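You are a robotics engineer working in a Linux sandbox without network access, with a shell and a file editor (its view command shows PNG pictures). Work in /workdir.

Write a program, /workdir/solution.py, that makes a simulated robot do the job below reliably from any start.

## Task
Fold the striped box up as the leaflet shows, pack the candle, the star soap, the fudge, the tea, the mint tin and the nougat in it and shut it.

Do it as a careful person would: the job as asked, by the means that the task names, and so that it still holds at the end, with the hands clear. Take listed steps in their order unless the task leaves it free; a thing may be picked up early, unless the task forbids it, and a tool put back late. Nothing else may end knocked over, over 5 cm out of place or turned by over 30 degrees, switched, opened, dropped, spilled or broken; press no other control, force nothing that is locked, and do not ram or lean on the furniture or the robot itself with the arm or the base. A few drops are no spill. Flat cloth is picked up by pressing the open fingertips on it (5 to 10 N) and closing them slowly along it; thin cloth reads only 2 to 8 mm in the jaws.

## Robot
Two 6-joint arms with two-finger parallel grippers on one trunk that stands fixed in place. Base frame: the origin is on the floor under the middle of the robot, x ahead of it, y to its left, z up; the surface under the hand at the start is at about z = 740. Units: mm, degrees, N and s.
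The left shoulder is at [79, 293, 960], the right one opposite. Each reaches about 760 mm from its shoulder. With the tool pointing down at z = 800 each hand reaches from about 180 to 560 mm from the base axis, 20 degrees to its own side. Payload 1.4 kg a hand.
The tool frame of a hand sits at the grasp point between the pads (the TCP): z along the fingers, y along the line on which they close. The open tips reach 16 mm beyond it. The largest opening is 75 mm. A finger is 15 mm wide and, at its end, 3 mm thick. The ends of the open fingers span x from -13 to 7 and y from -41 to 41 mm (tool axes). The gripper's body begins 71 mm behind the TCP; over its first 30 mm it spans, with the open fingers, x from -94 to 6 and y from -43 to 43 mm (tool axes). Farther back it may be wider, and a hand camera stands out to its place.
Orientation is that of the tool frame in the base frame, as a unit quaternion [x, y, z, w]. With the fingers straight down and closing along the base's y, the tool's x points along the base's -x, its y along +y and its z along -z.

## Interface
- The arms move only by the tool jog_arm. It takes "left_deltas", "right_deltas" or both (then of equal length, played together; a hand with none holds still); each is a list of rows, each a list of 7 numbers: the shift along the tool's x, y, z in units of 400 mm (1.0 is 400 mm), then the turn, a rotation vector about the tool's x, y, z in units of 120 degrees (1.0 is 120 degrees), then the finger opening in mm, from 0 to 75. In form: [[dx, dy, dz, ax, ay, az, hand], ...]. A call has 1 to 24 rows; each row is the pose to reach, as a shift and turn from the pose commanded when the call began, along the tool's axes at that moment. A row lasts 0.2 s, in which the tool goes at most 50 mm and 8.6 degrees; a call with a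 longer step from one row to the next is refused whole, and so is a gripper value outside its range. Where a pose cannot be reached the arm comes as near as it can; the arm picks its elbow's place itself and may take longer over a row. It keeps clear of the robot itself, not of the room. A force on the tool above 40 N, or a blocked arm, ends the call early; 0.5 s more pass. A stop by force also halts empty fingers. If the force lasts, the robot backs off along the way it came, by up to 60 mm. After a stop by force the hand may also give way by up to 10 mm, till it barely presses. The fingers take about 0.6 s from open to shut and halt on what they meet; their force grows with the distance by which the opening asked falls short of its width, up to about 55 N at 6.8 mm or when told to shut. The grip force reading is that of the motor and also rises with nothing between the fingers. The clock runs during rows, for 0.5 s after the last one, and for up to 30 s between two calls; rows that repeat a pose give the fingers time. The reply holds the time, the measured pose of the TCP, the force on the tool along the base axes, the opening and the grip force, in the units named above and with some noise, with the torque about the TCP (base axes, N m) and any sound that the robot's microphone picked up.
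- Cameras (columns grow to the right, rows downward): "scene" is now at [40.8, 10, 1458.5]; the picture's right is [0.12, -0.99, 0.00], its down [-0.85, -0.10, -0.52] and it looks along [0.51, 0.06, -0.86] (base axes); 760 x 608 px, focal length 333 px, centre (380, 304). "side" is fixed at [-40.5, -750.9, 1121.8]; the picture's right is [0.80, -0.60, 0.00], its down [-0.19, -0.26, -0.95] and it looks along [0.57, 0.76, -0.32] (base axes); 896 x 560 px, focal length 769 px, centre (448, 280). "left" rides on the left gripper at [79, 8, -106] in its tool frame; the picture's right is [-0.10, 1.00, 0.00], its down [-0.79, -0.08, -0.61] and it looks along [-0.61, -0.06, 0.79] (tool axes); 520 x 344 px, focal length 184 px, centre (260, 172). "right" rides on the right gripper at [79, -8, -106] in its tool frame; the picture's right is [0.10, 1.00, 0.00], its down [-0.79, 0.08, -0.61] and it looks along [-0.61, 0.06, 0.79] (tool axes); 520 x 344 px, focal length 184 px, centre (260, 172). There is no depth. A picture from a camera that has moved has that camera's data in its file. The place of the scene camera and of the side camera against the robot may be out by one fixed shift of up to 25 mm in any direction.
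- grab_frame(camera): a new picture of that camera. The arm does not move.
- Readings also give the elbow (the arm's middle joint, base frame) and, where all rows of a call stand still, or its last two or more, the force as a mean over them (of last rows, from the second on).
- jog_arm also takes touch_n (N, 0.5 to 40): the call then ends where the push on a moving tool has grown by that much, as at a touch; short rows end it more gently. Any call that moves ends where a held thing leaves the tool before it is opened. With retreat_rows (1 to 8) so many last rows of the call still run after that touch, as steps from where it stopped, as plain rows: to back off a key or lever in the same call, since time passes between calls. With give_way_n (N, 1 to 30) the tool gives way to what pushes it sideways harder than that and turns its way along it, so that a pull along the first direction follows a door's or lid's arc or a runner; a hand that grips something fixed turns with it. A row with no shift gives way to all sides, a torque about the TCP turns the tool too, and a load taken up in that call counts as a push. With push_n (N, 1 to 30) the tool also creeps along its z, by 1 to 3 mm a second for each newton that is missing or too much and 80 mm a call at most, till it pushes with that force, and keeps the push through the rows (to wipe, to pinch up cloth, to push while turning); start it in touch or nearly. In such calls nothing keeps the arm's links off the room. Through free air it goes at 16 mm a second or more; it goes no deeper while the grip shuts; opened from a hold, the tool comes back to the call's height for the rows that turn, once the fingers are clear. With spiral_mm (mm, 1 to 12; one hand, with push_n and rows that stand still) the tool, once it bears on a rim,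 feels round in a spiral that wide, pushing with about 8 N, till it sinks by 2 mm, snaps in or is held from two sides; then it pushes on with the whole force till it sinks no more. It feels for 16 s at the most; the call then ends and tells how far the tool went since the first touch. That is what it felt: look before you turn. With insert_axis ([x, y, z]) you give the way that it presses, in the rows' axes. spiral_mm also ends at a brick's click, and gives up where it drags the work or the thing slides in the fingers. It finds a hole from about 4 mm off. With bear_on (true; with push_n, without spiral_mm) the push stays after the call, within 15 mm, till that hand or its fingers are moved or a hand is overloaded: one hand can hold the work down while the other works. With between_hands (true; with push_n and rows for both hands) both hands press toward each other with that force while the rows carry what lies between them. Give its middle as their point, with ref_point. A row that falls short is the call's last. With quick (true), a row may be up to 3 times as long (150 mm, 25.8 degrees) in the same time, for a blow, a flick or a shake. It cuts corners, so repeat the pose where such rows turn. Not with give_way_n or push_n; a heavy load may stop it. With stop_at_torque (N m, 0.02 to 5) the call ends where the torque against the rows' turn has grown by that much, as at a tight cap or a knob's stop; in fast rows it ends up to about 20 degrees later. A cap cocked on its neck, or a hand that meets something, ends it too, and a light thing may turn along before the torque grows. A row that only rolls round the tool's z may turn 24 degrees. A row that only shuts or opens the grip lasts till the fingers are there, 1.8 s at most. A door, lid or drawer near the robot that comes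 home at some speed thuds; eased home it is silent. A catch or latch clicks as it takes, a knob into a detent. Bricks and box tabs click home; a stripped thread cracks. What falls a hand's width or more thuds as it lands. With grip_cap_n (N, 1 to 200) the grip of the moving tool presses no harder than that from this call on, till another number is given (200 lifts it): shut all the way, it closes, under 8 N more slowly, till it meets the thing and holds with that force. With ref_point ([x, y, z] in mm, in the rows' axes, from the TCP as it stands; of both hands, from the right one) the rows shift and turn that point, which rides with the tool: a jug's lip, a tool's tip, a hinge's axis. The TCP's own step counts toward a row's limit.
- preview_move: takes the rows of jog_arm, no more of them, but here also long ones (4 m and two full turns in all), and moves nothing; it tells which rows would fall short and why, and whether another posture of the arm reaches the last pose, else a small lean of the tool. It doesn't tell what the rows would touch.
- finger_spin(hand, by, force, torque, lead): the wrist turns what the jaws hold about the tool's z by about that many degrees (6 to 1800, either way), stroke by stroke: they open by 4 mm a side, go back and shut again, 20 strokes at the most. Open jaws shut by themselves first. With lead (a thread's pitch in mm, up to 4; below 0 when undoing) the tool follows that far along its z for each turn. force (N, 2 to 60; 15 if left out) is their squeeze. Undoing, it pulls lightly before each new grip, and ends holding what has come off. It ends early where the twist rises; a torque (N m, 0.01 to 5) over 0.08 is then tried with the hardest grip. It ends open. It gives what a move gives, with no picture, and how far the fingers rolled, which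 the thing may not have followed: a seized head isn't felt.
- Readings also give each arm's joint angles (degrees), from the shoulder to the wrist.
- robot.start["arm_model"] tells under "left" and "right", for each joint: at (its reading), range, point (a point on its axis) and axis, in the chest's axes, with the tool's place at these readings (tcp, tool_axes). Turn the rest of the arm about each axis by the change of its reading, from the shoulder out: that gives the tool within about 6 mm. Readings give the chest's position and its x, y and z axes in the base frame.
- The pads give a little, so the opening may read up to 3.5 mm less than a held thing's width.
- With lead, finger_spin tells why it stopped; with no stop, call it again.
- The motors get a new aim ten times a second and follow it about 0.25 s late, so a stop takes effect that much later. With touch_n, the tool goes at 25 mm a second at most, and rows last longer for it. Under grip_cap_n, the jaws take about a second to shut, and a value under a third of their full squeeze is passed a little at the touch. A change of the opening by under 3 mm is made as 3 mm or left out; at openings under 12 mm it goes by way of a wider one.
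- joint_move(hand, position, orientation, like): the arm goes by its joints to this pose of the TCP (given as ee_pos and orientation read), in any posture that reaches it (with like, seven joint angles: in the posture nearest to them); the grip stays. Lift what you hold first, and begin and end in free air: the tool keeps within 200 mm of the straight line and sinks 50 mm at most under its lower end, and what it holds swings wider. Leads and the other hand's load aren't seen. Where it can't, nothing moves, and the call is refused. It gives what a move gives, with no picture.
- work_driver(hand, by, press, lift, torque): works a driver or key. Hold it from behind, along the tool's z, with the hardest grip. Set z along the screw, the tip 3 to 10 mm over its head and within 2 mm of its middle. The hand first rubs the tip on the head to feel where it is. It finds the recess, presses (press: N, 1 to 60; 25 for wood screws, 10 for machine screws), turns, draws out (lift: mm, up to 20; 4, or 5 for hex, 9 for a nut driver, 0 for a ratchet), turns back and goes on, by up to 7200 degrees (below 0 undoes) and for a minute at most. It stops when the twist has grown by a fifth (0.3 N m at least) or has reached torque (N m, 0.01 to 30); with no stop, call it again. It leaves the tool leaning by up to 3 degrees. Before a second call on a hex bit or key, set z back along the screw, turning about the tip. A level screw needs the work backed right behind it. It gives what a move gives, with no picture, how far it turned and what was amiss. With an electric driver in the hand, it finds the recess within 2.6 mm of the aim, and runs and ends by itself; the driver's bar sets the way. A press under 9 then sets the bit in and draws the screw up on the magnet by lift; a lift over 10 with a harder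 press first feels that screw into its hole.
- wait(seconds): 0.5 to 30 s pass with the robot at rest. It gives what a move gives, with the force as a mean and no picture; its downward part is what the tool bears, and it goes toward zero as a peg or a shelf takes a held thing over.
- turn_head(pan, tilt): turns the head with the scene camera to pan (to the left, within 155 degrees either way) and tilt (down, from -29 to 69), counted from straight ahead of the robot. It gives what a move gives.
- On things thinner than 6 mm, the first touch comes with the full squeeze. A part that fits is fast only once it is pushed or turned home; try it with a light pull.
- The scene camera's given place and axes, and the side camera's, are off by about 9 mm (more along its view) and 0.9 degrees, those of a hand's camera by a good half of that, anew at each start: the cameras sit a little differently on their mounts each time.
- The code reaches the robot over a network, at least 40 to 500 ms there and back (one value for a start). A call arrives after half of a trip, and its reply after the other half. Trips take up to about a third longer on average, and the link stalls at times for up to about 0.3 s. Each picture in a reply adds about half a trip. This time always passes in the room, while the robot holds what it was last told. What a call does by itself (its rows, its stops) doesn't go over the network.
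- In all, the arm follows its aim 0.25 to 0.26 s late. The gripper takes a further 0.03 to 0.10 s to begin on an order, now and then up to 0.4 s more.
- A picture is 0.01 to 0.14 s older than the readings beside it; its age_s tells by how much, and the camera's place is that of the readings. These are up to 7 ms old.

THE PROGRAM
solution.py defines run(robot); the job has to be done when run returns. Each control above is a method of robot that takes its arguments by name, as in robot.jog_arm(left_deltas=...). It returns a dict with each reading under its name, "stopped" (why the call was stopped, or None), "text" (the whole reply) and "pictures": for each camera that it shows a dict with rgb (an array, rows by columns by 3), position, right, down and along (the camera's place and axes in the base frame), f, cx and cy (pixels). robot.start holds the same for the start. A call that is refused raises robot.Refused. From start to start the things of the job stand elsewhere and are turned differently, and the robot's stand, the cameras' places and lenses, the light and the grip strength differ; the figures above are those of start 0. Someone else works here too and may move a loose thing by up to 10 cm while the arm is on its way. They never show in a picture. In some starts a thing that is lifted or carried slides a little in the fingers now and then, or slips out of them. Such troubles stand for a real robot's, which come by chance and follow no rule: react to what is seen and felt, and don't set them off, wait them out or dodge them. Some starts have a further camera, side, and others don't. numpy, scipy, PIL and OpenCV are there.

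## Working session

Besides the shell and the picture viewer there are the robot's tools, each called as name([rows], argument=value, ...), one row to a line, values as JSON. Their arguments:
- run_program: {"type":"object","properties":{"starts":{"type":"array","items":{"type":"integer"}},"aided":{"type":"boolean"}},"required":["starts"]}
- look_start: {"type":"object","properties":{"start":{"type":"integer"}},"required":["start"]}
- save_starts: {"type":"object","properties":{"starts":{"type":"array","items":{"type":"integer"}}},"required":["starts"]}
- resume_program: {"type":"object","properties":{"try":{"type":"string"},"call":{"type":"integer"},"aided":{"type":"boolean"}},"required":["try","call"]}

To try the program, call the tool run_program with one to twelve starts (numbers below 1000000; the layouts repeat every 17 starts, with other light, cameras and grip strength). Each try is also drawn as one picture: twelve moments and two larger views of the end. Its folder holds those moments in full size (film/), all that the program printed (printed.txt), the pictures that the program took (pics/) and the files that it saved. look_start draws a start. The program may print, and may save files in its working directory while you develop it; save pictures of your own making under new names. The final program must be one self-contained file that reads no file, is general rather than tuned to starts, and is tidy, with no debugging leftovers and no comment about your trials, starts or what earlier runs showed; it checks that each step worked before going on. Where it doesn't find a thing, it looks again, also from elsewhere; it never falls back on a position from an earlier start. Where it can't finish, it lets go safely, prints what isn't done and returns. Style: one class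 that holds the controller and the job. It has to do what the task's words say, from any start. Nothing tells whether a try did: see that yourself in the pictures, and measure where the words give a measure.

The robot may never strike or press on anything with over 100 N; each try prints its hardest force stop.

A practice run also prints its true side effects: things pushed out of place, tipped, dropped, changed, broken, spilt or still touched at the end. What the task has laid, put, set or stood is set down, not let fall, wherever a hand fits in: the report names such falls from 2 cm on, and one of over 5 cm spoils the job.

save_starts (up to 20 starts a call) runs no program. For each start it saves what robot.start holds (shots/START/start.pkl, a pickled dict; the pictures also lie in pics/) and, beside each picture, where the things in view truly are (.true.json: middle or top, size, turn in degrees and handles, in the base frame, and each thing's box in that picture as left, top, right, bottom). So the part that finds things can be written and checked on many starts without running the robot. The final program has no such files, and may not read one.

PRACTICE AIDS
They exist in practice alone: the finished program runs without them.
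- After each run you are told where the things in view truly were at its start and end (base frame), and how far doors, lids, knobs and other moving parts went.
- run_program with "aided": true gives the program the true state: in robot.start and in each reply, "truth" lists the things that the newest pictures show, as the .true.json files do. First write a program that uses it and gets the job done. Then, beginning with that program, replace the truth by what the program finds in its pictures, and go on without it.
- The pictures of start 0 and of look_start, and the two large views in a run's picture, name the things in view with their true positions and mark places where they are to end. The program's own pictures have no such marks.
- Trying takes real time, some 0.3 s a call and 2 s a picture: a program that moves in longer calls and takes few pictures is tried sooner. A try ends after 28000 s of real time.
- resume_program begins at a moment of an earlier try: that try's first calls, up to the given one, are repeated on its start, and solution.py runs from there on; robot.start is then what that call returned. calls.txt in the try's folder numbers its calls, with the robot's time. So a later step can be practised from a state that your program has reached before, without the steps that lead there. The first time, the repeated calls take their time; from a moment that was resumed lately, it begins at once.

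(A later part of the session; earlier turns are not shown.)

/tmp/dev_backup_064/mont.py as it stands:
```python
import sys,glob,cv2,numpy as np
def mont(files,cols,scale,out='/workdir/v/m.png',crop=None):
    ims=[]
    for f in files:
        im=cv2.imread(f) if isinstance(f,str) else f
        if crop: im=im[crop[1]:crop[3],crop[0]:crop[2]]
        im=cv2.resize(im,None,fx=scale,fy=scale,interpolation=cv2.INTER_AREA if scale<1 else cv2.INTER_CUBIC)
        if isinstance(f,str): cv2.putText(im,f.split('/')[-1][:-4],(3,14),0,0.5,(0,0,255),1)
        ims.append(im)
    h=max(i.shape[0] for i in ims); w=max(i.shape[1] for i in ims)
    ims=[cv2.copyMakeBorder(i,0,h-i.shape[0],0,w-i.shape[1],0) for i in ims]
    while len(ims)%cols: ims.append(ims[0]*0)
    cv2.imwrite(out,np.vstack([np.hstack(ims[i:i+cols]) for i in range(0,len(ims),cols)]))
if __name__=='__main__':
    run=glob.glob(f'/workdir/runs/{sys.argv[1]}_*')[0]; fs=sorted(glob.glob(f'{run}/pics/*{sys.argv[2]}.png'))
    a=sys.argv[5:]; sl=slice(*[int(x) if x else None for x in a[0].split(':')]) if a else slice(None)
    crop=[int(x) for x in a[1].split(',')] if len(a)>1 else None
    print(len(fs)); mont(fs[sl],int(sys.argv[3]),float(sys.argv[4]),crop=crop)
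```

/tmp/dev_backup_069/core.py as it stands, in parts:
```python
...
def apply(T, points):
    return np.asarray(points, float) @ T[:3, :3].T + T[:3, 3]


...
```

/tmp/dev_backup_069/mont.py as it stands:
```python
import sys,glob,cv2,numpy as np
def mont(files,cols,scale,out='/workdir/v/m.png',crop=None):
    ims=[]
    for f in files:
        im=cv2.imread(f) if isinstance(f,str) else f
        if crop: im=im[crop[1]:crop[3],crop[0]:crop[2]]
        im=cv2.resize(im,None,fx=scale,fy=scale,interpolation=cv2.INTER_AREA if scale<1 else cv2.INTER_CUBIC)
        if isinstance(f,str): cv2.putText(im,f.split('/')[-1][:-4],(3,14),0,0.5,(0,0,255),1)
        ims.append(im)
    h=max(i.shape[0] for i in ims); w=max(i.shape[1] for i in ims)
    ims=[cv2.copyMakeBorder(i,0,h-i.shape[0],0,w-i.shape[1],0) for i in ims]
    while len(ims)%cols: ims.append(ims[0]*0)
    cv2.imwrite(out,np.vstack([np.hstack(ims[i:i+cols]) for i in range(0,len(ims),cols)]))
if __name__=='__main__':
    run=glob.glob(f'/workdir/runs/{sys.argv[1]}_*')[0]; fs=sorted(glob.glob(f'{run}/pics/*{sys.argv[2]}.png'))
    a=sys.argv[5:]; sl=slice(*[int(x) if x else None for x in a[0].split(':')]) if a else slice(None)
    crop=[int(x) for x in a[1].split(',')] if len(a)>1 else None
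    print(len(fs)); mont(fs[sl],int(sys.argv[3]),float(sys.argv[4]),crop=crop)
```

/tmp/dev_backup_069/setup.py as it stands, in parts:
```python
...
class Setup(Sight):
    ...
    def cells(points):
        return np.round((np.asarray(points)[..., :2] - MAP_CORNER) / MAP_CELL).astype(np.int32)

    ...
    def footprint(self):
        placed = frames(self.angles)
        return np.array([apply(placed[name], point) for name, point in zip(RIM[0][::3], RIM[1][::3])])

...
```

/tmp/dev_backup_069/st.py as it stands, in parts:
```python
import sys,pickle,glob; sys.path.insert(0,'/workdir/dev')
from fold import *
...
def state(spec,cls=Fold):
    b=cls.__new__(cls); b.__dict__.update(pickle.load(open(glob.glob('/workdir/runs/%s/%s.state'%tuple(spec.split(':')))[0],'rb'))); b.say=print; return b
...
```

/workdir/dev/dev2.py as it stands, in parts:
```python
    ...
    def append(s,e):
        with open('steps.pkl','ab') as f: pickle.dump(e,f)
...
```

run_program(starts=[0,1,2,3,5,8,13,15], aided=true)

```text
start 0: the program ran to its end; ended at 1252 s after 499 calls; force stops 1, the hardest at 40 N; side effects: none; picture: runs/070_start0/film.png
truly, at the start (base frame, mm): striped box middle [513.0, -133.0, 741.0], turned 169.0 degrees; candle middle [398.0, 156.0, 760.0], turned 40.0 degrees; striped box inside top [513.0, -134.0, 742.0], turned 169.0 degrees; star soap middle [454.0, 198.0, 758.0], turned 27.0 degrees; fudge middle [445.0, 91.0, 760.0], turned 123.0 degrees; tea middle [501.0, 131.0, 760.0], turned 42.0 degrees; mint tin middle [491.0, 26.0, 760.0], turned 24.0 degrees; nougat middle [548.0, 66.0, 760.0], turned 130.0 degrees; striped box right side middle [398.0, -111.0, 741.0], turned to 0.0 degrees (shut 90.0, open 0.0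); striped box right front ear middle [417.0, -16.0, 741.0], turned to -0.0 degrees (shut 90.0, open 0.0); treats board middle [473.0, 111.0, 746.0], turned 36.0 degrees; striped box right back ear middle [381.0, -204.0, 741.0], turned to 0.0 degrees (shut 90.0, open 0.0); striped box front wall middle [532.0, -39.0, 741.0], turned to -0.0 degrees (shut 90.0, open 0.0); striped box wall top middle [537.0, -11.0, 741.0], turned to -0.0 degrees (shut 90.0, open 0.0); striped box back wall middle [495.0, -227.0, 741.0], turned to 0.0 degrees (shut 90.0, open 0.0); striped box right lid wing middle [372.0, -300.0, 741.0], turned to 0.0 degrees (shut 90.0, open 0.0)
truly, at the end (base frame, mm): striped box middle [436.0, -283.0, 741.0], turned 175.0 degrees; candle middle [386.0, 138.0, 759.0], turned 33.0 degrees; striped box inside top [436.0, -284.0, 742.0], turned 175.0 degrees; star soap middle [446.0, 174.0, 758.0], turned 20.0 degrees; fudge middle [424.0, 69.0, 758.0], turned 116.0 degrees; tea middle [488.0, 105.0, 759.0], turned 35.0 degrees; mint tin middle [463.0, -1.0, 758.0], turned 17.0 degrees; nougat middle [523.0, 33.0, 758.0], turned 123.0 degrees; striped box right side middle [343.0, -274.0, 767.0], turned to 84.5 degrees (shut 90.0, open 0.0); striped box right front ear middle [378.0, -208.0, 769.0], turned to 84.9 degrees (shut 90.0, open 0.0); striped box right back ear middle [334.0, -369.0, 767.0], turned to -0.7 degrees (shut 90.0, open 0.0); striped box left front ear middle [506.0, -219.0, 769.0], turned to 85.3 degrees (shut 90.0, open 0.0); striped box left side middle [528.0, -291.0, 767.0], turned to 86.1 degrees (shut 90.0, open 0.0); striped box front wall middle [445.0, -187.0, 741.0], turned to 0.0 degrees (shut 90.0, open 0.0); striped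 box back wall middle [427.0, -378.0, 741.0], turned to -0.0 degrees (shut 90.0, open 0.0); striped box wall top middle [447.0, -159.0, 741.0], turned to -0.4 degrees (shut 90.0, open 0.0)
truly, parts that move: striped box right side turns from 90 (shut) to 0 (open) degrees: 0 at the start, 0 to 145.6 on the way, 84.5 at the end; striped box right front ear turns from 90 (shut) to 0 (open) degrees: -0 at the start, -10.1 to 152.6 on the way, 84.9 at the end; striped box right back ear turns from 90 (shut) to 0 (open) degrees: 0 at the start, -10.4 to 0.4 on the way, -0.7 at the end; striped box front wall turns from 90 (shut) to 0 (open) degrees: -0 at the start, -0.6 to 0.7 on the way, 0 at the end; striped box wall top turns from 90 (shut) to 0 (open) degrees: -0 at the start, -0.7 to 11.7 on the way, -0.4 at the end; striped box back wall turns from 90 (shut) to 0 (open) degrees: 0 at the start, -0.3 to 0.3 on the way, -0 at the end; striped box right lid wing turns from 90 (shut) to 0 (open) degrees: 0 at the start, 0 to 0.1 on the way, 0.1 at the end; striped box lid flap turns from 90 (shut) to 0 (open) degrees: -0 at the start, -0 to -0 on the way, 0 at the end

start 1: the program ran to its end; ended at 1443 s after 651 calls; force stops 1, the hardest at 40 N; side effects: none; picture: runs/070_start1/film.png
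truly, at the start (base frame, mm): striped box middle [318.0, -116.0, 741.0], turned -157.0 degrees; candle middle [378.0, 150.0, 759.0], turned 99.0 degrees; striped box inside top [318.0, -117.0, 742.0], turned -157.0 degrees; star soap middle [370.0, 220.0, 758.0], turned 86.0 degrees; fudge middle [458.0, 157.0, 758.0], turned -178.0 degrees; tea middle [452.0, 227.0, 759.0], turned 101.0 degrees; mint tin middle [538.0, 164.0, 758.0], turned 83.0 degrees; nougat middle [531.0, 234.0, 758.0], turned -171.0 degrees; striped box front wall middle [281.0, -28.0, 741.0], turned to -0.0 degrees (shut 90.0, open 0.0); striped box wall top middle [270.0, -1.0, 741.0], turned to -0.0 degrees (shut 90.0, open 0.0); striped box inner wall middle [259.0, 24.0, 741.0], turned to -0.0 degrees (shut 90.0, open 0.0); striped box left front ear middle [388.0, 18.0, 741.0], turned to -0.0 degrees (shut 90.0, open 0.0); striped box right front ear middle [173.0, -72.0, 741.0], turned to -0.0 degrees (shut 90.0, open 0.0); treats board middle [455.0, 192.0, 744.0], turned 95.0 degrees; striped box left side middle [426.0, -70.0, 741.0], turned to -0.0 degrees (shut 90.0, open 0.0); striped box right side middle [210.0, -161.0, 741.0], turned to -0.0 degrees (shut 90.0, open 0.0)
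truly, at the end (base frame, mm): striped box middle [393.0, -95.0, 741.0], turned 179.0 degrees; candle middle [435.0, -121.0, 752.0], turned 56.0 degrees; striped box inside top [393.0, -96.0, 742.0], turned 179.0 degrees; star soap middle [347.0, -122.0, 751.0], turned 36.0 degrees; fudge middle [394.0, -125.0, 751.0], turned 90.0 degrees; tea middle [435.0, -70.0, 752.0], turned 89.0 degrees; mint tin middle [350.0, -72.0, 751.0], turned 41.0 degrees; nougat middle [394.0, -68.0, 751.0], turned 89.0 degrees; treats board middle [455.0, 192.0, 744.0], turned 95.0 degrees; striped box wall top middle [394.0, -27.0, 793.0], turned to 84.3 degrees (shut 90.0, open 0.0); striped box right front ear middle [332.0, -27.0, 767.0], turned to 89.6 degrees (shut 90.0, open 0.0); striped box front wall middle [394.0, -25.0, 767.0], turned to 89.5 degrees (shut 90.0, open 0.0); striped box inner wall middle [393.0, -30.0, 768.0], turned to 94.8 degrees (shut 90.0, open 0.0); striped box lid flap middle [393.0, -33.0, 765.0], turned to 87.4 degrees (shut 90.0, open 0.0); striped box left front ear middle [456.0, -28.0, 767.0], turned to 89.6 degrees (shut 90.0, open 0.0); striped box right back ear middle [328.0, -161.0, 767.0], turned to 89.6 degrees (shut 90.0, open 0.0)
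truly, parts that move: striped box front wall turns from 90 (shut) to 0 (open) degrees: -0 at the start, -1.7 to 90.5 on the way, 89.5 at the end; striped box wall top turns from 90 (shut) to 0 (open) degrees: -0 at the start, -1.3 to 88.5 on the way, 84.3 at the end; striped box inner wall turns from 90 (shut) to 0 (open) degrees: -0 at the start, -0 to 127.1 on the way, 94.8 at the end; striped box left front ear turns from 90 (shut) to 0 (open) degrees: -0 at the start, -9.7 to 152.9 on the way, 89.6 at the end; striped box right front ear turns from 90 (shut) to 0 (open) degrees: -0 at the start, -24.1 to 152.2 on the way, 89.6 at the end; striped box left side turns from 90 (shut) to 0 (open) degrees: -0 at the start, -0 to 145.4 on the way, 89.2 at the end; striped box right side turns from 90 (shut) to 0 (open) degrees: -0 at the start, -0 to 151 on the way, 89.4 at the end; striped box back wall turns from 90 (shut) to 0 (open) degrees: -0 at the start, -1.1 to 90.5 on the way, 89.9 at the end

start 2: the program ran to its end; ended at 341 s after 127 calls; force stops 0; side effects: none; picture: runs/070_start2/film.png
truly, at the start (base frame, mm): striped box middle [506.0, -108.0, 741.0], turned 166.0 degrees; candle middle [463.0, 82.0, 761.0], turned 158.0 degrees; striped box inside top [506.0, -109.0, 742.0], turned 166.0 degrees; star soap middle [399.0, 111.0, 760.0], turned 145.0 degrees; fudge middle [498.0, 154.0, 760.0], turned -119.0 degrees; tea middle [435.0, 184.0, 760.0], turned 160.0 degrees; mint tin middle [533.0, 225.0, 759.0], turned 142.0 degrees; nougat middle [470.0, 256.0, 758.0], turned -112.0 degrees; striped box right side middle [393.0, -80.0, 741.0], turned to 0.0 degrees (shut 90.0, open 0.0); striped box right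 back ear middle [370.0, -172.0, 741.0], turned to 0.0 degrees (shut 90.0, open 0.0); striped box right front ear middle [416.0, 14.0, 741.0], turned to 0.1 degrees (shut 90.0, open 0.0); striped box right lid wing middle [356.0, -267.0, 741.0], turned to 0.0 degrees (shut 90.0, open 0.0); striped box back wall middle [483.0, -201.0, 741.0], turned to 0.0 degrees (shut 90.0, open 0.0); striped box front wall middle [530.0, -15.0, 741.0], turned to -0.1 degrees (shut 90.0, open 0.0); treats board middle [467.0, 169.0, 746.0], turned 154.0 degrees; striped box wall top middle [536.0, 13.0, 741.0], turned to -0.0 degrees (shut 90.0, open 0.0)
truly, at the end (base frame, mm): striped box middle [426.0, -172.0, 741.0], turned 159.0 degrees; candle middle [456.0, 82.0, 759.0], turned 156.0 degrees; striped box inside top [426.0, -173.0, 742.0], turned 159.0 degrees; star soap middle [393.0, 112.0, 758.0], turned 143.0 degrees; fudge middle [493.0, 152.0, 758.0], turned -121.0 degrees; tea middle [432.0, 185.0, 759.0], turned 158.0 degrees; mint tin middle [531.0, 223.0, 758.0], turned 140.0 degrees; nougat middle [469.0, 255.0, 758.0], turned -114.0 degrees; striped box right side middle [317.0, -130.0, 741.0], turned to 0.4 degrees (shut 90.0, open 0.0); striped box back wall middle [391.0, -261.0, 741.0], turned to 0.0 degrees (shut 90.0, open 0.0); striped box front wall middle [461.0, -83.0, 741.0], turned to 0.2 degrees (shut 90.0, open 0.0); striped box left side middle [521.0, -209.0, 765.0], turned to 65.2 degrees (shut 90.0, open 0.0); striped box right back ear middle [283.0, -218.0, 741.0], turned to 0.3 degrees (shut 90.0, open 0.0); striped box right front ear middle [352.0, -40.0, 741.0], turned to 0.3 degrees (shut 90.0, open 0.0); striped box wall top middle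 [471.0, -57.0, 741.0], turned to -0.0 degrees (shut 90.0, open 0.0); striped box left back ear middle [486.0, -298.0, 764.0], turned to 0.4 degrees (shut 90.0, open 0.0)
truly, parts that move: striped box right side turns from 90 (shut) to 0 (open) degrees: 0 at the start, 0 to 0.4 on the way, 0.4 at the end; striped box right back ear turns from 90 (shut) to 0 (open) degrees: 0 at the start, 0 to 0.4 on the way, 0.3 at the end; striped box right front ear turns from 90 (shut) to 0 (open) degrees: 0.1 at the start, 0.1 to 0.3 on the way, 0.3 at the end; striped box right lid wing turns from 90 (shut) to 0 (open) degrees: 0 at the start, 0 to 0.1 on the way, 0.1 at the end; striped box back wall turns from 90 (shut) to 0 (open) degrees: 0 at the start, 0 to 0.2 on the way, 0 at the end; striped box front wall turns from 90 (shut) to 0 (open) degrees: -0.1 at the start, -0.1 to 0.3 on the way, 0.2 at the end; striped box wall top turns from 90 (shut) to 0 (open) degrees: -0 at the start, -0 to -0 on the way, -0 at the end; striped box lid flap turns from 90 (shut) to 0 (open) degrees: -0 at the start, -0 to -0 on the way, 0 at the end

start 3: the program ran to its end; ended at 1308 s after 652 calls; force stops 1, the hardest at 40 N; side effects: none; picture: runs/070_start3/film.png
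truly, at the start (base frame, mm): striped box middle [464.0, -308.0, 741.0], turned 26.0 degrees; candle middle [490.0, 141.0, 759.0], turned -90.0 degrees; striped box inside top [463.0, -306.0, 742.0], turned 26.0 degrees; star soap middle [488.0, 71.0, 758.0], turned -103.0 degrees; fudge middle [410.0, 147.0, 758.0], turned -7.0 degrees; tea middle [406.0, 77.0, 759.0], turned -88.0 degrees; mint tin middle [331.0, 152.0, 758.0], turned -106.0 degrees; nougat middle [326.0, 83.0, 758.0], turned 0.0 degrees; striped box left lid wing middle [283.0, -183.0, 741.0], turned to 0.0 degrees (shut 90.0, open 0.0); treats board middle [408.0, 112.0, 744.0], turned -94.0 degrees; striped box lid middle [381.0, -139.0, 741.0], turned to 0.0 degrees (shut 90.0, open 0.0); striped box left back ear middle [317.0, -274.0, 741.0], turned to 0.0 degrees (shut 90.0, open 0.0); striped box lid flap middle [342.0, -60.0, 741.0], turned to 0.0 degrees (shut 90.0, open 0.0); striped box back wall middle [422.0, -222.0, 741.0], turned to -0.0 degrees (shut 90.0, open 0.0); striped box right lid wing middle [476.0, -89.0, 741.0], turned to 0.0 degrees (shut 90.0, open 0.0); striped box left side middle [359.0, -359.0, 741.0], turned to -0.0 degrees (shut 90.0, open 0.0)
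truly, at the end (base frame, mm): striped box middle [355.0, -118.0, 741.0], turned 180.0 degrees; candle middle [398.0, -147.0, 752.0], turned -122.0 degrees; striped box inside top [355.0, -119.0, 742.0], turned 180.0 degrees; star soap middle [311.0, -150.0, 751.0], turned -110.0 degrees; fudge middle [354.0, -152.0, 751.0], turned -90.0 degrees; tea middle [397.0, -97.0, 752.0], turned -91.0 degrees; mint tin middle [311.0, -95.0, 751.0], turned -141.0 degrees; nougat middle [356.0, -90.0, 751.0], turned -90.0 degrees; treats board middle [408.0, 112.0, 744.0], turned -94.0 degrees; striped box wall top middle [355.0, -50.0, 793.0], turned to 87.2 degrees (shut 90.0, open 0.0); striped box right front ear middle [293.0, -50.0, 767.0], turned to 89.6 degrees (shut 90.0, open 0.0); striped box right back ear middle [291.0, -185.0, 767.0], turned to 89.9 degrees (shut 90.0, open 0.0); striped box front wall middle [355.0, -48.0, 767.0], turned to 89.5 degrees (shut 90.0, open 0.0); striped box inner wall middle [355.0, -53.0, 768.0], turned to 92.0 degrees (shut 90.0, open 0.0); striped box back wall middle [354.0, -187.0, 767.0], turned to 90.3 degrees (shut 90.0, open 0.0); striped box lid flap middle [355.0, -56.0, 765.0], turned to 88.1 degrees (shut 90.0, open 0.0)
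truly, parts that move: striped box left lid wing turns from 90 (shut) to 0 (open) degrees: 0 at the start, -0.7 to 151.7 on the way, 88 at the end; striped box lid turns from 90 (shut) to 0 (open) degrees: 0 at the start, -2 to 92.2 on the way, 92.2 at the end; striped box left back ear turns from 90 (shut) to 0 (open) degrees: 0 at the start, -12.8 to 153 on the way, 89.9 at the end; striped box lid flap turns from 90 (shut) to 0 (open) degrees: 0 at the start, -5.2 to 136.3 on the way, 88.1 at the end; striped box back wall turns from 90 (shut) to 0 (open) degrees: -0 at the start, -1.4 to 90.5 on the way, 90.3 at the end; striped box right lid wing turns from 90 (shut) to 0 (open) degrees: 0 at the start, -3.6 to 154.1 on the way, 88 at the end; striped box left side turns from 90 (shut) to 0 (open) degrees: -0 at the start, -0 to 146.8 on the way, 89.3 at the end; striped box left front ear turns from 90 (shut) to 0 (open) degrees: -0 at the start, -12.5 to 153 on the way, 89.6 at the end

start 5: the program ran to its end; ended at 377 s after 154 calls; force stops 0; side effects: none; picture: runs/070_start5/film.png
truly, at the start (base frame, mm): striped box middle [468.0, -316.0, 741.0], turned -153.0 degrees; candle middle [493.0, 128.0, 759.0], turned 71.0 degrees; striped box inside top [468.0, -317.0, 742.0], turned -153.0 degrees; star soap middle [518.0, 194.0, 758.0], turned 58.0 degrees; fudge middle [567.0, 98.0, 758.0], turned 154.0 degrees; tea middle [594.0, 162.0, 759.0], turned 73.0 degrees; mint tin middle [641.0, 67.0, 758.0], turned 55.0 degrees; nougat middle [668.0, 131.0, 758.0], turned 161.0 degrees; striped box inner wall middle [398.0, -181.0, 741.0], turned to 0.0 degrees (shut 90.0, open 0.0); striped box wall top middle [411.0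, -206.0, 741.0], turned to -0.0 degrees (shut 90.0, open 0.0); striped box front wall middle [424.0, -231.0, 741.0], turned to -0.0 degrees (shut 90.0, open 0.0); striped box right front ear middle [320.0, -284.0, 741.0], turned to -0.0 degrees (shut 90.0, open 0.0); striped box left front ear middle [528.0, -177.0, 741.0], turned to -0.0 degrees (shut 90.0, open 0.0); treats board middle [581.0, 130.0, 744.0], turned 67.0 degrees; striped box right side middle [364.0, -370.0, 741.0], turned to -0.0 degrees (shut 90.0, open 0.0); striped box left side middle [572.0, -263.0, 741.0], turned to -0.0 degrees (shut 90.0, open 0.0)
truly, at the end (base frame, mm): striped box middle [410.0, -243.0, 741.0], turned -148.0 degrees; candle middle [493.0, 128.0, 759.0], turned 71.0 degrees; striped box inside top [410.0, -244.0, 742.0], turned -148.0 degrees; star soap middle [518.0, 194.0, 758.0], turned 58.0 degrees; fudge middle [567.0, 98.0, 758.0], turned 154.0 degrees; tea middle [594.0, 162.0, 759.0], turned 73.0 degrees; mint tin middle [641.0, 67.0, 758.0], turned 55.0 degrees; nougat middle [668.0, 131.0, 758.0], turned 161.0 degrees; striped box right side middle [310.0, -304.0, 741.0], turned to 0.3 degrees (shut 90.0, open 0.0); striped box front wall middle [359.0, -161.0, 741.0], turned to 0.1 degrees (shut 90.0, open 0.0); striped box left side middle [496.0, -189.0, 765.0], turned to 66.1 degrees (shut 90.0, open 0.0); striped box back wall middle [460.0, -324.0, 741.0], turned to 0.0 degrees (shut 90.0, open 0.0); striped box wall top middle [345.0, -137.0, 741.0], turned to -0.0 degrees (shut 90.0, open 0.0); striped box right front ear middle [260.0, -222.0, 741.0], turned to -0.1 degrees (shut 90.0, open 0.0); striped box right back ear middle [360.0, -385.0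, 741.0], turned to 0.3 degrees (shut 90.0, open 0.0); striped box left front ear middle [445.0, -107.0, 765.0], turned to 0.2 degrees (shut 90.0, open 0.0)
truly, parts that move: striped box inner wall turns from 90 (shut) to 0 (open) degrees: 0 at the start, -0.1 to 0 on the way, -0.1 at the end; striped box wall top turns from 90 (shut) to 0 (open) degrees: -0 at the start, -0.1 to -0 on the way, -0 at the end; striped box front wall turns from 90 (shut) to 0 (open) degrees: -0 at the start, -0 to 0.2 on the way, 0.1 at the end; striped box right front ear turns from 90 (shut) to 0 (open) degrees: -0 at the start, -0.1 to 0.2 on the way, -0.1 at the end; striped box left front ear turns from 90 (shut) to 0 (open) degrees: -0 at the start, -0 to 0.3 on the way, 0.2 at the end; striped box right side turns from 90 (shut) to 0 (open) degrees: -0 at the start, -0 to 0.3 on the way, 0.3 at the end; striped box left side turns from 90 (shut) to 0 (open) degrees: -0 at the start, -0 to 130.9 on the way, 66.1 at the end; striped box right back ear turns from 90 (shut) to 0 (open) degrees: 0 at the start, 0 to 0.3 on the way, 0.3 at the end

start 8: the program ran to its end; ended at 321 s after 105 calls; force stops 0; side effects: none; picture: runs/070_start8/film.png
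truly, at the start (base frame, mm): striped box middle [539.0, -227.0, 741.0], turned 149.0 degrees; candle middle [500.0, 64.0, 759.0], turned -147.0 degrees; striped box inside top [539.0, -228.0, 742.0], turned 149.0 degrees; star soap middle [439.0, 28.0, 758.0], turned -160.0 degrees; fudge middle [462.0, 134.0, 758.0], turned -64.0 degrees; tea middle [400.0, 100.0, 759.0], turned -145.0 degrees; mint tin middle [423.0, 204.0, 758.0], turned -163.0 degrees; nougat middle [362.0, 171.0, 758.0], turned -57.0 degrees; treats board middle [431.0, 117.0, 744.0], turned -151.0 degrees; striped box right side middle [439.0, -167.0, 741.0], turned to -0.0 degrees (shut 90.0, open 0.0); striped box right back ear middle [390.0, -248.0, 741.0], turned to 0.0 degrees (shut 90.0, open 0.0); striped box right front ear middle [489.0, -84.0, 741.0], turned to -0.0 degrees (shut 90.0, open 0.0); striped box right lid wing middle [349.0, -336.0, 741.0], turned to 0.0 degrees (shut 90.0, open 0.0); striped box back wall middle [490.0, -309.0, 741.0], turned to -0.0 degrees (shut 90.0, open 0.0); striped box front wall middle [589.0, -145.0, 741.0], turned to -0.0 degrees (shut 90.0, open 0.0); striped box wall top middle [603.0, -121.0, 741.0], turned to -0.0 degrees (shut 90.0, open 0.0)
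truly, at the end (base frame, mm): striped box middle [428.0, -231.0, 741.0], turned 150.0 degrees; candle middle [500.0, 64.0, 759.0], turned -147.0 degrees; striped box inside top [428.0, -232.0, 742.0], turned 150.0 degrees; star soap middle [439.0, 28.0, 758.0], turned -160.0 degrees; fudge middle [462.0, 134.0, 758.0], turned -64.0 degrees; tea middle [400.0, 100.0, 759.0], turned -145.0 degrees; mint tin middle [423.0, 204.0, 758.0], turned -163.0 degrees; nougat middle [362.0, 171.0, 758.0], turned -57.0 degrees; striped box right side middle [327.0, -172.0, 741.0], turned to 0.4 degrees (shut 90.0, open 0.0); striped box back wall middle [380.0, -314.0, 741.0], turned to 0.1 degrees (shut 90.0, open 0.0); striped box front wall middle [477.0, -149.0, 741.0], turned to 0.3 degrees (shut 90.0, open 0.0); striped box left side middle [520.0, -285.0, 762.0], turned to 52.8 degrees (shut 90.0, open 0.0); striped box right back ear middle [280.0, -254.0, 741.0], turned to 0.1 degrees (shut 90.0, open 0.0); striped box wall top middle [491.0, -124.0, 741.0], turned to -0.1 degrees (shut 90.0, open 0.0); striped box right front ear middle [377.0, -89.0, 741.0], turned to 0.3 degrees (shut 90.0, open 0.0); striped box left back ear middle [472.0, -367.0, 762.0], turned to 0.3 degrees (shut 90.0, open 0.0)
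truly, parts that move: striped box right side turns from 90 (shut) to 0 (open) degrees: -0 at the start, -0 to 0.4 on the way, 0.4 at the end; striped box right back ear turns from 90 (shut) to 0 (open) degrees: 0 at the start, 0 to 0.2 on the way, 0.1 at the end; striped box right front ear turns from 90 (shut) to 0 (open) degrees: -0 at the start, -0 to 0.3 on the way, 0.3 at the end; striped box right lid wing turns from 90 (shut) to 0 (open) degrees: 0 at the start, 0 to 0 on the way, 0 at the end; striped box back wall turns from 90 (shut) to 0 (open) degrees: -0 at the start, -0 to 0.2 on the way, 0.1 at the end; striped box front wall turns from 90 (shut) to 0 (open) degrees: -0 at the start, -0 to 0.3 on the way, 0.3 at the end; striped box wall top turns from 90 (shut) to 0 (open) degrees: -0 at the start, -0.1 to -0 on the way, -0.1 at the end; striped box lid flap turns from 90 (shut) to 0 (open) degrees: 0 at the start, 0 to 0 on the way, 0 at the end

start 13: the program ran to its end; ended at 1168 s after 550 calls; force stops 0; side effects: treats right dust is still touched; picture: runs/070_start13/film.png
truly, at the start (base frame, mm): striped box middle [333.0, -111.0, 741.0], turned 169.0 degrees; candle middle [284.0, 350.0, 759.0], turned -17.0 degrees; striped box inside top [333.0, -112.0, 742.0], turned 169.0 degrees; star soap middle [351.0, 327.0, 758.0], turned -30.0 degrees; fudge middle [256.0, 275.0, 758.0], turned 66.0 degrees; tea middle [321.0, 250.0, 759.0], turned -15.0 degrees; mint tin middle [227.0, 200.0, 758.0], turned -33.0 degrees; nougat middle [292.0, 175.0, 758.0], turned 73.0 degrees; striped box right front ear middle [238.0, 7.0, 741.0], turned to -0.0 degrees (shut 90.0, open 0.0); striped box wall top middle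 [358.0, 11.0, 741.0], turned to -0.0 degrees (shut 90.0, open 0.0); striped box front wall middle [352.0, -17.0, 741.0], turned to -0.0 degrees (shut 90.0, open 0.0); striped box inner wall middle [363.0, 38.0, 741.0], turned to -0.0 degrees (shut 90.0, open 0.0); treats board middle [288.0, 263.0, 744.0], turned -21.0 degrees; striped box right side middle [218.0, -88.0, 741.0], turned to -0.0 degrees (shut 90.0, open 0.0); striped box left front ear middle [467.0, -40.0, 741.0], turned to -0.0 degrees (shut 90.0, open 0.0); striped box right back ear middle [200.0, -181.0, 741.0], turned to 0.0 degrees (shut 90.0, open 0.0)
truly, at the end (base frame, mm): striped box middle [322.0, -36.0, 765.0], turned 150.0 degrees; candle middle [284.0, 350.0, 759.0], turned -17.0 degrees; striped box inside top [321.0, -37.0, 766.0], turned 150.0 degrees; star soap middle [351.0, 327.0, 758.0], turned -30.0 degrees; fudge middle [256.0, 275.0, 758.0], turned 66.0 degrees; tea middle [321.0, 250.0, 759.0], turned -15.0 degrees; mint tin middle [227.0, 200.0, 758.0], turned -33.0 degrees; nougat middle [292.0, 175.0, 758.0], turned 73.0 degrees; striped box right side middle [251.0, 5.0, 814.0], turned to 89.0 degrees (shut 90.0, open 0.0); striped box right front ear middle [310.0, 49.0, 807.0], turned to 89.6 degrees (shut 90.0, open 0.0); striped box right back ear middle [240.0, -68.0, 807.0], turned to 86.5 degrees (shut 90.0, open 0.0); striped box wall top middle [368.0, 15.0, 816.0], turned to 81.5 degrees (shut 90.0, open 0.0); striped box inner wall middle [360.0, 16.0, 791.0], turned to 97.6 degrees (shut 90.0, open 0.0); striped box front wall middle [363.0, 20.0, 790.0], turned to 89.5 degrees (shut 90.0, open 0.0); striped box back wall middle [281.0, -115.0, 783.0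], turned to 45.1 degrees (shut 90.0, open 0.0); striped box left front ear middle [413.0, -12.0, 774.0], turned to 89.6 degrees (shut 90.0, open 0.0)
truly, parts that move: striped box right front ear turns from 90 (shut) to 0 (open) degrees: -0 at the start, -17.3 to 151.6 on the way, 89.6 at the end; striped box wall top turns from 90 (shut) to 0 (open) degrees: -0 at the start, -0.7 to 91 on the way, 81.5 at the end; striped box front wall turns from 90 (shut) to 0 (open) degrees: -0 at the start, -5.5 to 90.5 on the way, 89.5 at the end; striped box inner wall turns from 90 (shut) to 0 (open) degrees: -0 at the start, -0.1 to 127.5 on the way, 97.6 at the end; striped box right side turns from 90 (shut) to 0 (open) degrees: -0 at the start, -0 to 148.7 on the way, 89 at the end; striped box left front ear turns from 90 (shut) to 0 (open) degrees: -0 at the start, -12.3 to 153.5 on the way, 89.6 at the end; striped box right back ear turns from 90 (shut) to 0 (open) degrees: 0 at the start, -17.7 to 151.8 on the way, 86.5 at the end; striped box lid flap turns from 90 (shut) to 0 (open) degrees: 0 at the start, -3.2 to 0.9 on the way, -1.1 at the end

start 15: the program ran to its end; ended at 946 s after 476 calls; force stops 0; side effects: none; picture: runs/070_start15/film.png
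truly, at the start (base frame, mm): striped box middle [266.0, -249.0, 741.0], turned 173.0 degrees; candle middle [290.0, 169.0, 759.0], turned 19.0 degrees; striped box inside top [266.0, -250.0, 742.0], turned 173.0 degrees; star soap middle [358.0, 190.0, 758.0], turned 6.0 degrees; fudge middle [311.0, 92.0, 758.0], turned 102.0 degrees; tea middle [379.0, 110.0, 759.0], turned 21.0 degrees; mint tin middle [332.0, 15.0, 758.0], turned 3.0 degrees; nougat middle [400.0, 33.0, 758.0], turned 109.0 degrees; treats board middle [345.0, 101.0, 744.0], turned 15.0 degrees; striped box inner wall middle [284.0, -98.0, 741.0], turned to -0.0 degrees (shut 90.0, open 0.0); striped box wall top middle [281.0, -126.0, 741.0], turned to -0.0 degrees (shut 90.0, open 0.0); striped box front wall middle [278.0, -154.0, 741.0], turned to -0.0 degrees (shut 90.0, open 0.0); striped box right front ear middle [162.0, -139.0, 741.0], turned to -0.0 degrees (shut 90.0, open 0.0); striped box left front ear middle [394.0, -167.0, 741.0], turned to -0.0 degrees (shut 90.0, open 0.0); striped box right side middle [150.0, -234.0, 741.0], turned to -0.0 degrees (shut 90.0, open 0.0); striped box left side middle [382.0, -263.0, 741.0], turned to -0.0 degrees (shut 90.0, open 0.0)
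truly, at the end (base frame, mm): striped box middle [379.0, -203.0, 741.0], turned 179.0 degrees; candle middle [290.0, 169.0, 759.0], turned 19.0 degrees; striped box inside top [379.0, -204.0, 742.0], turned 179.0 degrees; star soap middle [358.0, 190.0, 758.0], turned 6.0 degrees; fudge middle [311.0, 92.0, 758.0], turned 102.0 degrees; tea middle [379.0, 110.0, 759.0], turned 21.0 degrees; mint tin middle [332.0, 15.0, 758.0], turned 3.0 degrees; nougat middle [400.0, 33.0, 758.0], turned 109.0 degrees; striped box right front ear middle [314.0, -132.0, 770.0], turned to 83.9 degrees (shut 90.0, open 0.0); striped box right side middle [285.0, -202.0, 767.0], turned to 83.5 degrees (shut 90.0, open 0.0); striped box right back ear middle [284.0, -297.0, 767.0], turned to -0.6 degrees (shut 90.0, open 0.0); striped box back wall middle [378.0, -299.0, 741.0], turned to 0.0 degrees (shut 90.0, open 0.0); striped box front wall middle [380.0, -107.0, 741.0], turned to -0.0 degrees (shut 90.0, open 0.0); striped box inner wall middle [380.0, -58.0, 758.0], turned to 41.5 degrees (shut 90.0, open 0.0); striped box wall top middle [380.0, -79.0, 741.0], turned to 0.2 degrees (shut 90.0, open 0.0); striped box left front ear middle [445.0, -134.0, 770.0], turned to 84.5 degrees (shut 90.0, open 0.0)
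truly, parts that move: striped box inner wall turns from 90 (shut) to 0 (open) degrees: -0 at the start, -0.3 to 84 on the way, 41.5 at the end; striped box wall top turns from 90 (shut) to 0 (open) degrees: -0 at the start, -0.9 to 11.2 on the way, 0.2 at the end; striped box front wall turns from 90 (shut) to 0 (open) degrees: -0 at the start, -0.6 to 1 on the way, -0 at the end; striped box right front ear turns from 90 (shut) to 0 (open) degrees: -0 at the start, -11 to 151.6 on the way, 83.9 at the end; striped box left front ear turns from 90 (shut) to 0 (open) degrees: -0 at the start, -7.6 to 153.2 on the way, 84.5 at the end; striped box right side turns from 90 (shut) to 0 (open) degrees: -0 at the start, -0 to 146.1 on the way, 83.5 at the end; striped box left side turns from 90 (shut) to 0 (open) degrees: -0 at the start, -0 to 144.4 on the way, 82.7 at the end; striped box lid flap turns from 90 (shut) to 0 (open) degrees: 0 at the start, 0 to 0 on the way, 0 at the end
```

```bash
cd /workdir; dev/S 070 6 230
```

```text
== 070_start0 strokes 14 brings 15
33 87s # ['stopped in row 9 (right hand): the force on the tool passed its limit at 40 N (the readings are from after the stop); the commanded pose is now the 
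35 89s TROUBLE stopped in row 9 (right hand): the force on the tool passed its limit at 40 N (the readings are from after the stop); the commanded pose is now the measured one [479 -165 0 y166 t0]
180 380s TROUBLE the box couldn't be brought to its place [425 -254 0 y154 t0]
479 1180s TROUBLE there is no place for the box where the hands can work on it ns=84 nfe=85 inner=42 ffe=85 fbe=-3 fs=86 [436 -283 0 y175 t0]
479 1180s DONE fold the far front ear ns=84 nfe=85 inner=42 ffe=85 fbe=-3 fs=86 [436 -283 0 y175 t0]
488 1205s TROUBLE there is no place for the box where the hands can work on it ns=84 nfe=85 inner=42 ffe=85 fbe=-3 fs=86 [436 -283 0 y175 t0]
493 1222s TROUBLE there is no place for the box where the hands can work on it ns=84 nfe=85 inner=42 ffe=85 fbe=-3 fs=86 [436 -283 0 y175 t0]
== 070_start1 strokes 16 brings 10
81 256s # ['stopped in row 5 (right hand): the force on the tool passed its limit at 40 N (the readings are from after the stop); the commanded pose is now the 
269 624s TROUBLE the box couldn't be brought to its place fs=63 ns=61 [404 -89 0 y179 t0]
651 1442s DONE shut the lid front=90 top=84 inner=95 ffe=90 nfe=90 fs=89 ns=89 back=90 nw=88 flap=87 nbe=90 lid=93 fw=88 fbe=90 [393 -95 0 y179 t0]
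== 070_start13 strokes 19 brings 10
493 1030s DONE raise the back wall nfe=90 top=89 front=90 inner=92 ns=89 ffe=90 nbe=84 fbe=84 fs=90 [384 -197 0 y179 t0]
500 1049s TROUBLE the right hand didn't get the card nfe=90 top=86 front=90 inner=94 ns=89 ffe=90 nbe=85 fbe=84 fs=89 [366 -144 28 y145 t24]
529 1122s # ["right hand out of reach, approached as far as the arm can: row 9 (row 9: the arm would meet the robot's body; short by 4.0 mm and 6.0 degrees)"]
530 1123s REFUSED joint_move it found no way there; nothing moved
530 1123s TROUBLE right hand out of reach, approached as far as the arm can: row 9 (row 9: the arm would meet the robot's body; short by 4.0 mm and 6.0 degrees) nfe=90 top=83 front=90 inner=98 ns=89 ffe=90 nbe=85 lid=-11 back=34 f
532 1126s # ["right hand out of reach, approached as far as the arm can: row 1 (row 1: the arm would meet the robot's body; short by 11.0 mm and 0.0 degrees)"]
533 1127s REFUSED joint_move it found no way there; nothing moved
== 070_start15 strokes 14 brings 11
318 652s DONE fold the far front ear inner=42 nfe=84 ffe=85 ns=84 fs=83 [347 -341 0 y178 t0]
375 797s TROUBLE the box couldn't be brought to its place inner=42 nfe=84 ffe=85 ns=84 fs=83 [381 -200 0 y179 t0]
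405 840s TROUBLE the inner wall didn't come over the ears inner=42 nfe=90 ffe=85 ns=84 fs=83 [381 -200 0 y179 t0]
438 890s TROUBLE the inner wall didn't come over the ears inner=42 nfe=90 ffe=85 ns=84 fs=83 [380 -201 0 y179 t0]
471 940s TROUBLE the inner wall didn't come over the ears inner=42 nfe=89 ffe=84 ns=84 fs=83 [379 -202 0 y179 t0]
476 946s | dev2 46, in run | dev2 55, in job | pack 147, in attempt | fold 202, in close_front | fold 214, in lock_front | core.Trouble: the inner wall didn't come over the ears
== 070_start2 strokes 4 brings 6
111 297s TROUBLE there is no place for the box where the hands can work on it fs=65 [426 -172 0 y159 t0]
111 297s DONE raise the far side fs=65 [426 -172 0 y159 t0]
116 309s TROUBLE there is no place for the box where the hands can work on it fs=65 [426 -172 0 y159 t0]
121 322s TROUBLE there is no place for the box where the hands can work on it fs=65 [426 -172 0 y159 t0]
126 335s TROUBLE there is no place for the box where the hands can work on it fs=65 [426 -172 0 y159 t0]
127 341s | dev2 46, in run | dev2 55, in job | pack 147, in attempt | fold 93, in raise_side | fold 71, in pry | setup 337, in bring | core.Trouble: there is no place for the box where the hands can work on it
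== 070_start3 strokes 13 brings 5
152 353s # ['stopped in row 9 (right hand): the force on the tool passed its limit at 40 N (the readings are from after the stop); the commanded pose is now the 
444 895s TROUBLE the right hand didn't get the card lid=-2 fbe=85 nw=86 fs=90 ffe=90 front=90 top=93 inner=87 nbe=85 ns=90 nfe=90 [359 -151 28 y134 t24]
470 953s TROUBLE the right hand didn't get the card fw=4 fbe=86 back=33 nw=86 fs=89 ffe=90 front=90 top=92 inner=89 nbe=86 ns=89 nfe=90 [363 -133 23 y134 t19]
491 1001s TROUBLE there is no place for the box where the hands can work on it fbe=86 back=33 nw=86 fs=89 ffe=90 front=90 top=90 inner=90 nbe=85 ns=89 nfe=90 [348 -114 0 y179 t0]
652 1307s DONE shut the lid fw=88 lid=92 fbe=90 flap=88 back=90 nw=88 fs=89 ffe=90 front=90 top=87 inner=92 nbe=90 ns=89 nfe=90 [355 -118 0 y180 t0]
== 070_start5 strokes 5 brings 8
138 332s TROUBLE there is no place for the box where the hands can work on it fs=66 [410 -243 0 y-148 t0]
138 332s DONE raise the far side fs=66 [410 -243 0 y-148 t0]
143 346s TROUBLE there is no place for the box where the hands can work on it fs=66 [410 -243 0 y-148 t0]
148 359s TROUBLE there is no place for the box where the hands can work on it fs=66 [410 -243 0 y-148 t0]
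153 371s TROUBLE there is no place for the box where the hands can work on it fs=66 [410 -243 0 y-148 t0]
154 377s | dev2 46, in run | dev2 55, in job | pack 147, in attempt | fold 93, in raise_side | fold 71, in pry | setup 337, in bring | core.Trouble: there is no place for the box where the hands can work on it
== 070_start8 strokes 3 brings 6
89 277s TROUBLE there is no place for the box where the hands can work on it fs=53 [428 -231 0 y150 t0]
89 277s DONE raise the far side fs=53 [428 -231 0 y150 t0]
94 291s TROUBLE there is no place for the box where the hands can work on it fs=53 [428 -231 0 y150 t0]
99 303s TROUBLE there is no place for the box where the hands can work on it fs=53 [428 -231 0 y150 t0]
104 316s TROUBLE there is no place for the box where the hands can work on it fs=53 [428 -231 0 y150 t0]
105 321s | dev2 46, in run | dev2 55, in job | pack 147, in attempt | fold 93, in raise_side | fold 71, in pry | setup 337, in bring | core.Trouble: there is no place for the box where the hands can work on it
```

```bash
cd /workdir; for s in 2 5 8; do dev/L 070_start$s 150 | grep -E "bring|calibrated|pin " | head -5; done; dev/L 070_start0 170 | grep -E "bring|TROUBLE|DONE|pin |calibrated" | head -34
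```

```text
23 65s calibrated 6 of 6 [0.4 0. ] [-0.8 -2.4 2.4 -1.8 -0.1 2.3] [-1.1 -0.3 -0.6 2.8 -2.3 1.3]
23 65s bring [484. -166.6 740. ] 165.5 [384. -256. 740.] 306.0 0.0
24 65s pin [477.4 207. 749. ] 55.5 6
68 224s calibrated 10 of 10 [0.6 0.6] [-1.3 -1.9 1.6 -1.4 0. 2.6] [-1.8 -0.7 0.2 2.5 -2.4 1.1]
111 297s bring [393.3 -229.4 740. ] 157.5 False 309.0 22.1616
23 69s calibrated 6 of 6 [-0.4 0.5] [0.3 -0.4 -0.1 1.6 -2.1 2.4] [1.5 -2.6 1.7 -2.4 0.8 2.2]
23 69s bring [497.9 -361.7 740. ] -152.1 [440. -256. 740.] 315.0 13.945801
61 196s calibrated 8 of 10 [0.3 0.4] [0.4 -0.9 0.5 1.6 -2. 2. ] [1.7 -2.1 1.2 -2.2 0.7 1.7]
84 239s bring [434.7 -269.3 740. ] -148.9 [448. -272. 740.] 318.0 57.300003
106 278s bring [432.7 -280.6 740. ] -147.6 [448. -280. 740.] 316.8 57.300003
22 69s calibrated 6 of 6 [0.8 0.2] [0.3 -1.6 1.1 -2. -2.9 0.7] [1. -0.7 -0.7 -2.4 -2.7 -3.5]
22 69s bring [520.5 -266.2 740. ] 150.0 [392. -280. 740.] 324.0 13.945801
59 218s calibrated 10 of 10 [1.1 0.4] [-0.5 -1.4 1.1 -2.1 -3.1 0.3] [0.5 -1.3 0.3 -2.8 -2.7 -4. ]
89 277s bring [408.6 -274.2 740. ] 150.6 False 321.0 19.2966
94 291s bring [407.5 -275.4 740. ] 150.3 False 321.0 19.2966
23 66s calibrated 4 of 6 [0.9 -0.4] [3.4 1.3 -1.8 5.2 1.9 3.1] [0.9 -1.4 0.7 0.3 3.7 1.4]
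23 66s bring [497. -195.4 740. ] 169.1 [384. -280. 740.] 261.0 0.0
24 66s pin [494.1 172.6 749. ] 55.0 6
35 89s TROUBLE stopped in row 9 (right hand): the force on the tool passed its limit at 40 N (the readings are from after the stop); the commanded pose is now the measure
62 184s calibrated 6 of 6 [0.5 0.5] [2.6 -0.6 1.4 4.4 1.1 1. ] [3.2 -1.1 0.3 0.5 3.8 1.8]
62 184s bring [457.8 -212.2 740. ] 168.1 [384. -296. 740.] 252.0 0.0
63 184s pin [421.6 130.3 749. ] 54.6 6
78 213s bring [408.9 -270.4 740. ] 157.7 [400. -304. 740.] 252.0 0.0
79 213s pin [421.1 130.1 749. ] 56.4 6
95 242s bring [404. -283. 740.] 156.7 [392. -304. 740.] 252.0 0.0
96 242s pin [420.7 129.9 749. ] 56.7 6
112 270s bring [403.7 -283. 740. ] 156.7 [392. -304. 740.] 252.0 0.0
113 270s pin [420.3 130. 749. ] 56.7 6
129 298s bring [403.5 -283.4 740. ] 156.7 [392. -304. 740.] 252.0 0.0
130 298s pin [420.3 130. 749. ] 56.8 6
146 326s bring [403.4 -283.6 740. ] 156.7 [392. -304. 740.] 252.0 0.0
147 326s pin [420.3 130. 749. ] 56.8 6
163 353s bring [398.1 -291.2 740. ] 156.4 [392. -304. 740.] 252.0 4.1079
164 353s pin [419.5 130.3 749. ] 57.0 6
180 380s TROUBLE the box couldn't be brought to its place [425 -254 0 y154 t0]
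201 481s calibrated 6 of 6 [0.8 0.4] [2.4 -0.7 1.5 4.4 1.1 0.9] [3.3 -1.2 0.3 0.6 3.8 1.8]
201 481s bring [393.4 -298.3 740. ] 156.1 [368. -296. 740.] 252.0 11.0808
239 728s calibrated 10 of 10 [0.8 0.5] [2.2 -0.8 1.3 5. 0.9 0.6] [3.5 -1.2 0.4 0.6 3.8 1.8]
239 728s DONE prepare the work [413 -253 0 y154 t0]
282 806s DONE raise the far side fs=65 [392 -246 0 y157 t0]
282 806s bring [363.2 -290.6 740. ] 159.0 [416. -304. 740.] 252.0 15.5679
356 940s DONE raise the near side ns=64 fs=63 [439 -264 0 y175 t0]
395 1001s DONE set the sides upright ns=84 ffe=-3 fbe=-3 fs=86 [439 -263 0 y175 t0]
440 1082s DONE bend the inner wall ns=84 inner=48 ffe=-3 fbe=-3 fs=86 [437 -281 0 y175 t0]
460 1133s DONE fold the near front ear ns=84 nfe=85 inner=42 ffe=-3 fbe=-3 fs=86 [437 -282 0 y175 t0]
479 1180s DONE fold the far front ear ns=84 nfe=85 inner=42 ffe=85 fbe=-3 fs=86 [436 -283 0 y175 t0]
479 1180s bring [427.8 -331.2 740. ] 177.4 False 252.0 60.165
479 1180s TROUBLE there is no place for the box where the hands can work on it ns=84 nfe=85 inner=42 ffe=85 fbe=-3 fs=86 [436 -283 0 y175 t0]
488 1205s bring [425.8 -331.8 740. ] 177.1 False 252.0 60.165
```

```bash
cd /workdir; cat > /tmp/ch.py <<'EOF_PY'
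import sys; sys.path.insert(0,'/workdir/dev')
from pack import *
from st import state
from mont import mont
ims=[]
for spec in sys.argv[1:]:
    b=state(spec,Pack)
    im=np.dstack([np.clip(b.free*4,0,255),np.clip(b.clear*4,0,255),np.clip(b.clear*4,0,255)]).astype(np.uint8)
    for c in b.cells(apply(b.box,b.footprint())): im[c[0],c[1]]=(0,0,255)
    im[b.cells([(b.edge,0)])[0,0]]=(255,0,0)
    for x in range(0,900,100):
        for y in range(-800,700,100): c=b.cells([(x,y)])[0]; im[c[0]:c[0]+2,c[1]:c[1]+2]=(0,160,0) if y else (255,0,255)
    ims.append(cv2.putText(np.ascontiguousarray(im[::-1,::-1]),spec,(3,14),0,0.5,(0,0,255),1))
mont(ims,2,1.0)
EOF_PY
python /tmp/ch.py 070_start2:2 070_start5:2 070_start8:2 070_start0:7 070_start15:7 070_start1:3
```

```text
(no output)
```

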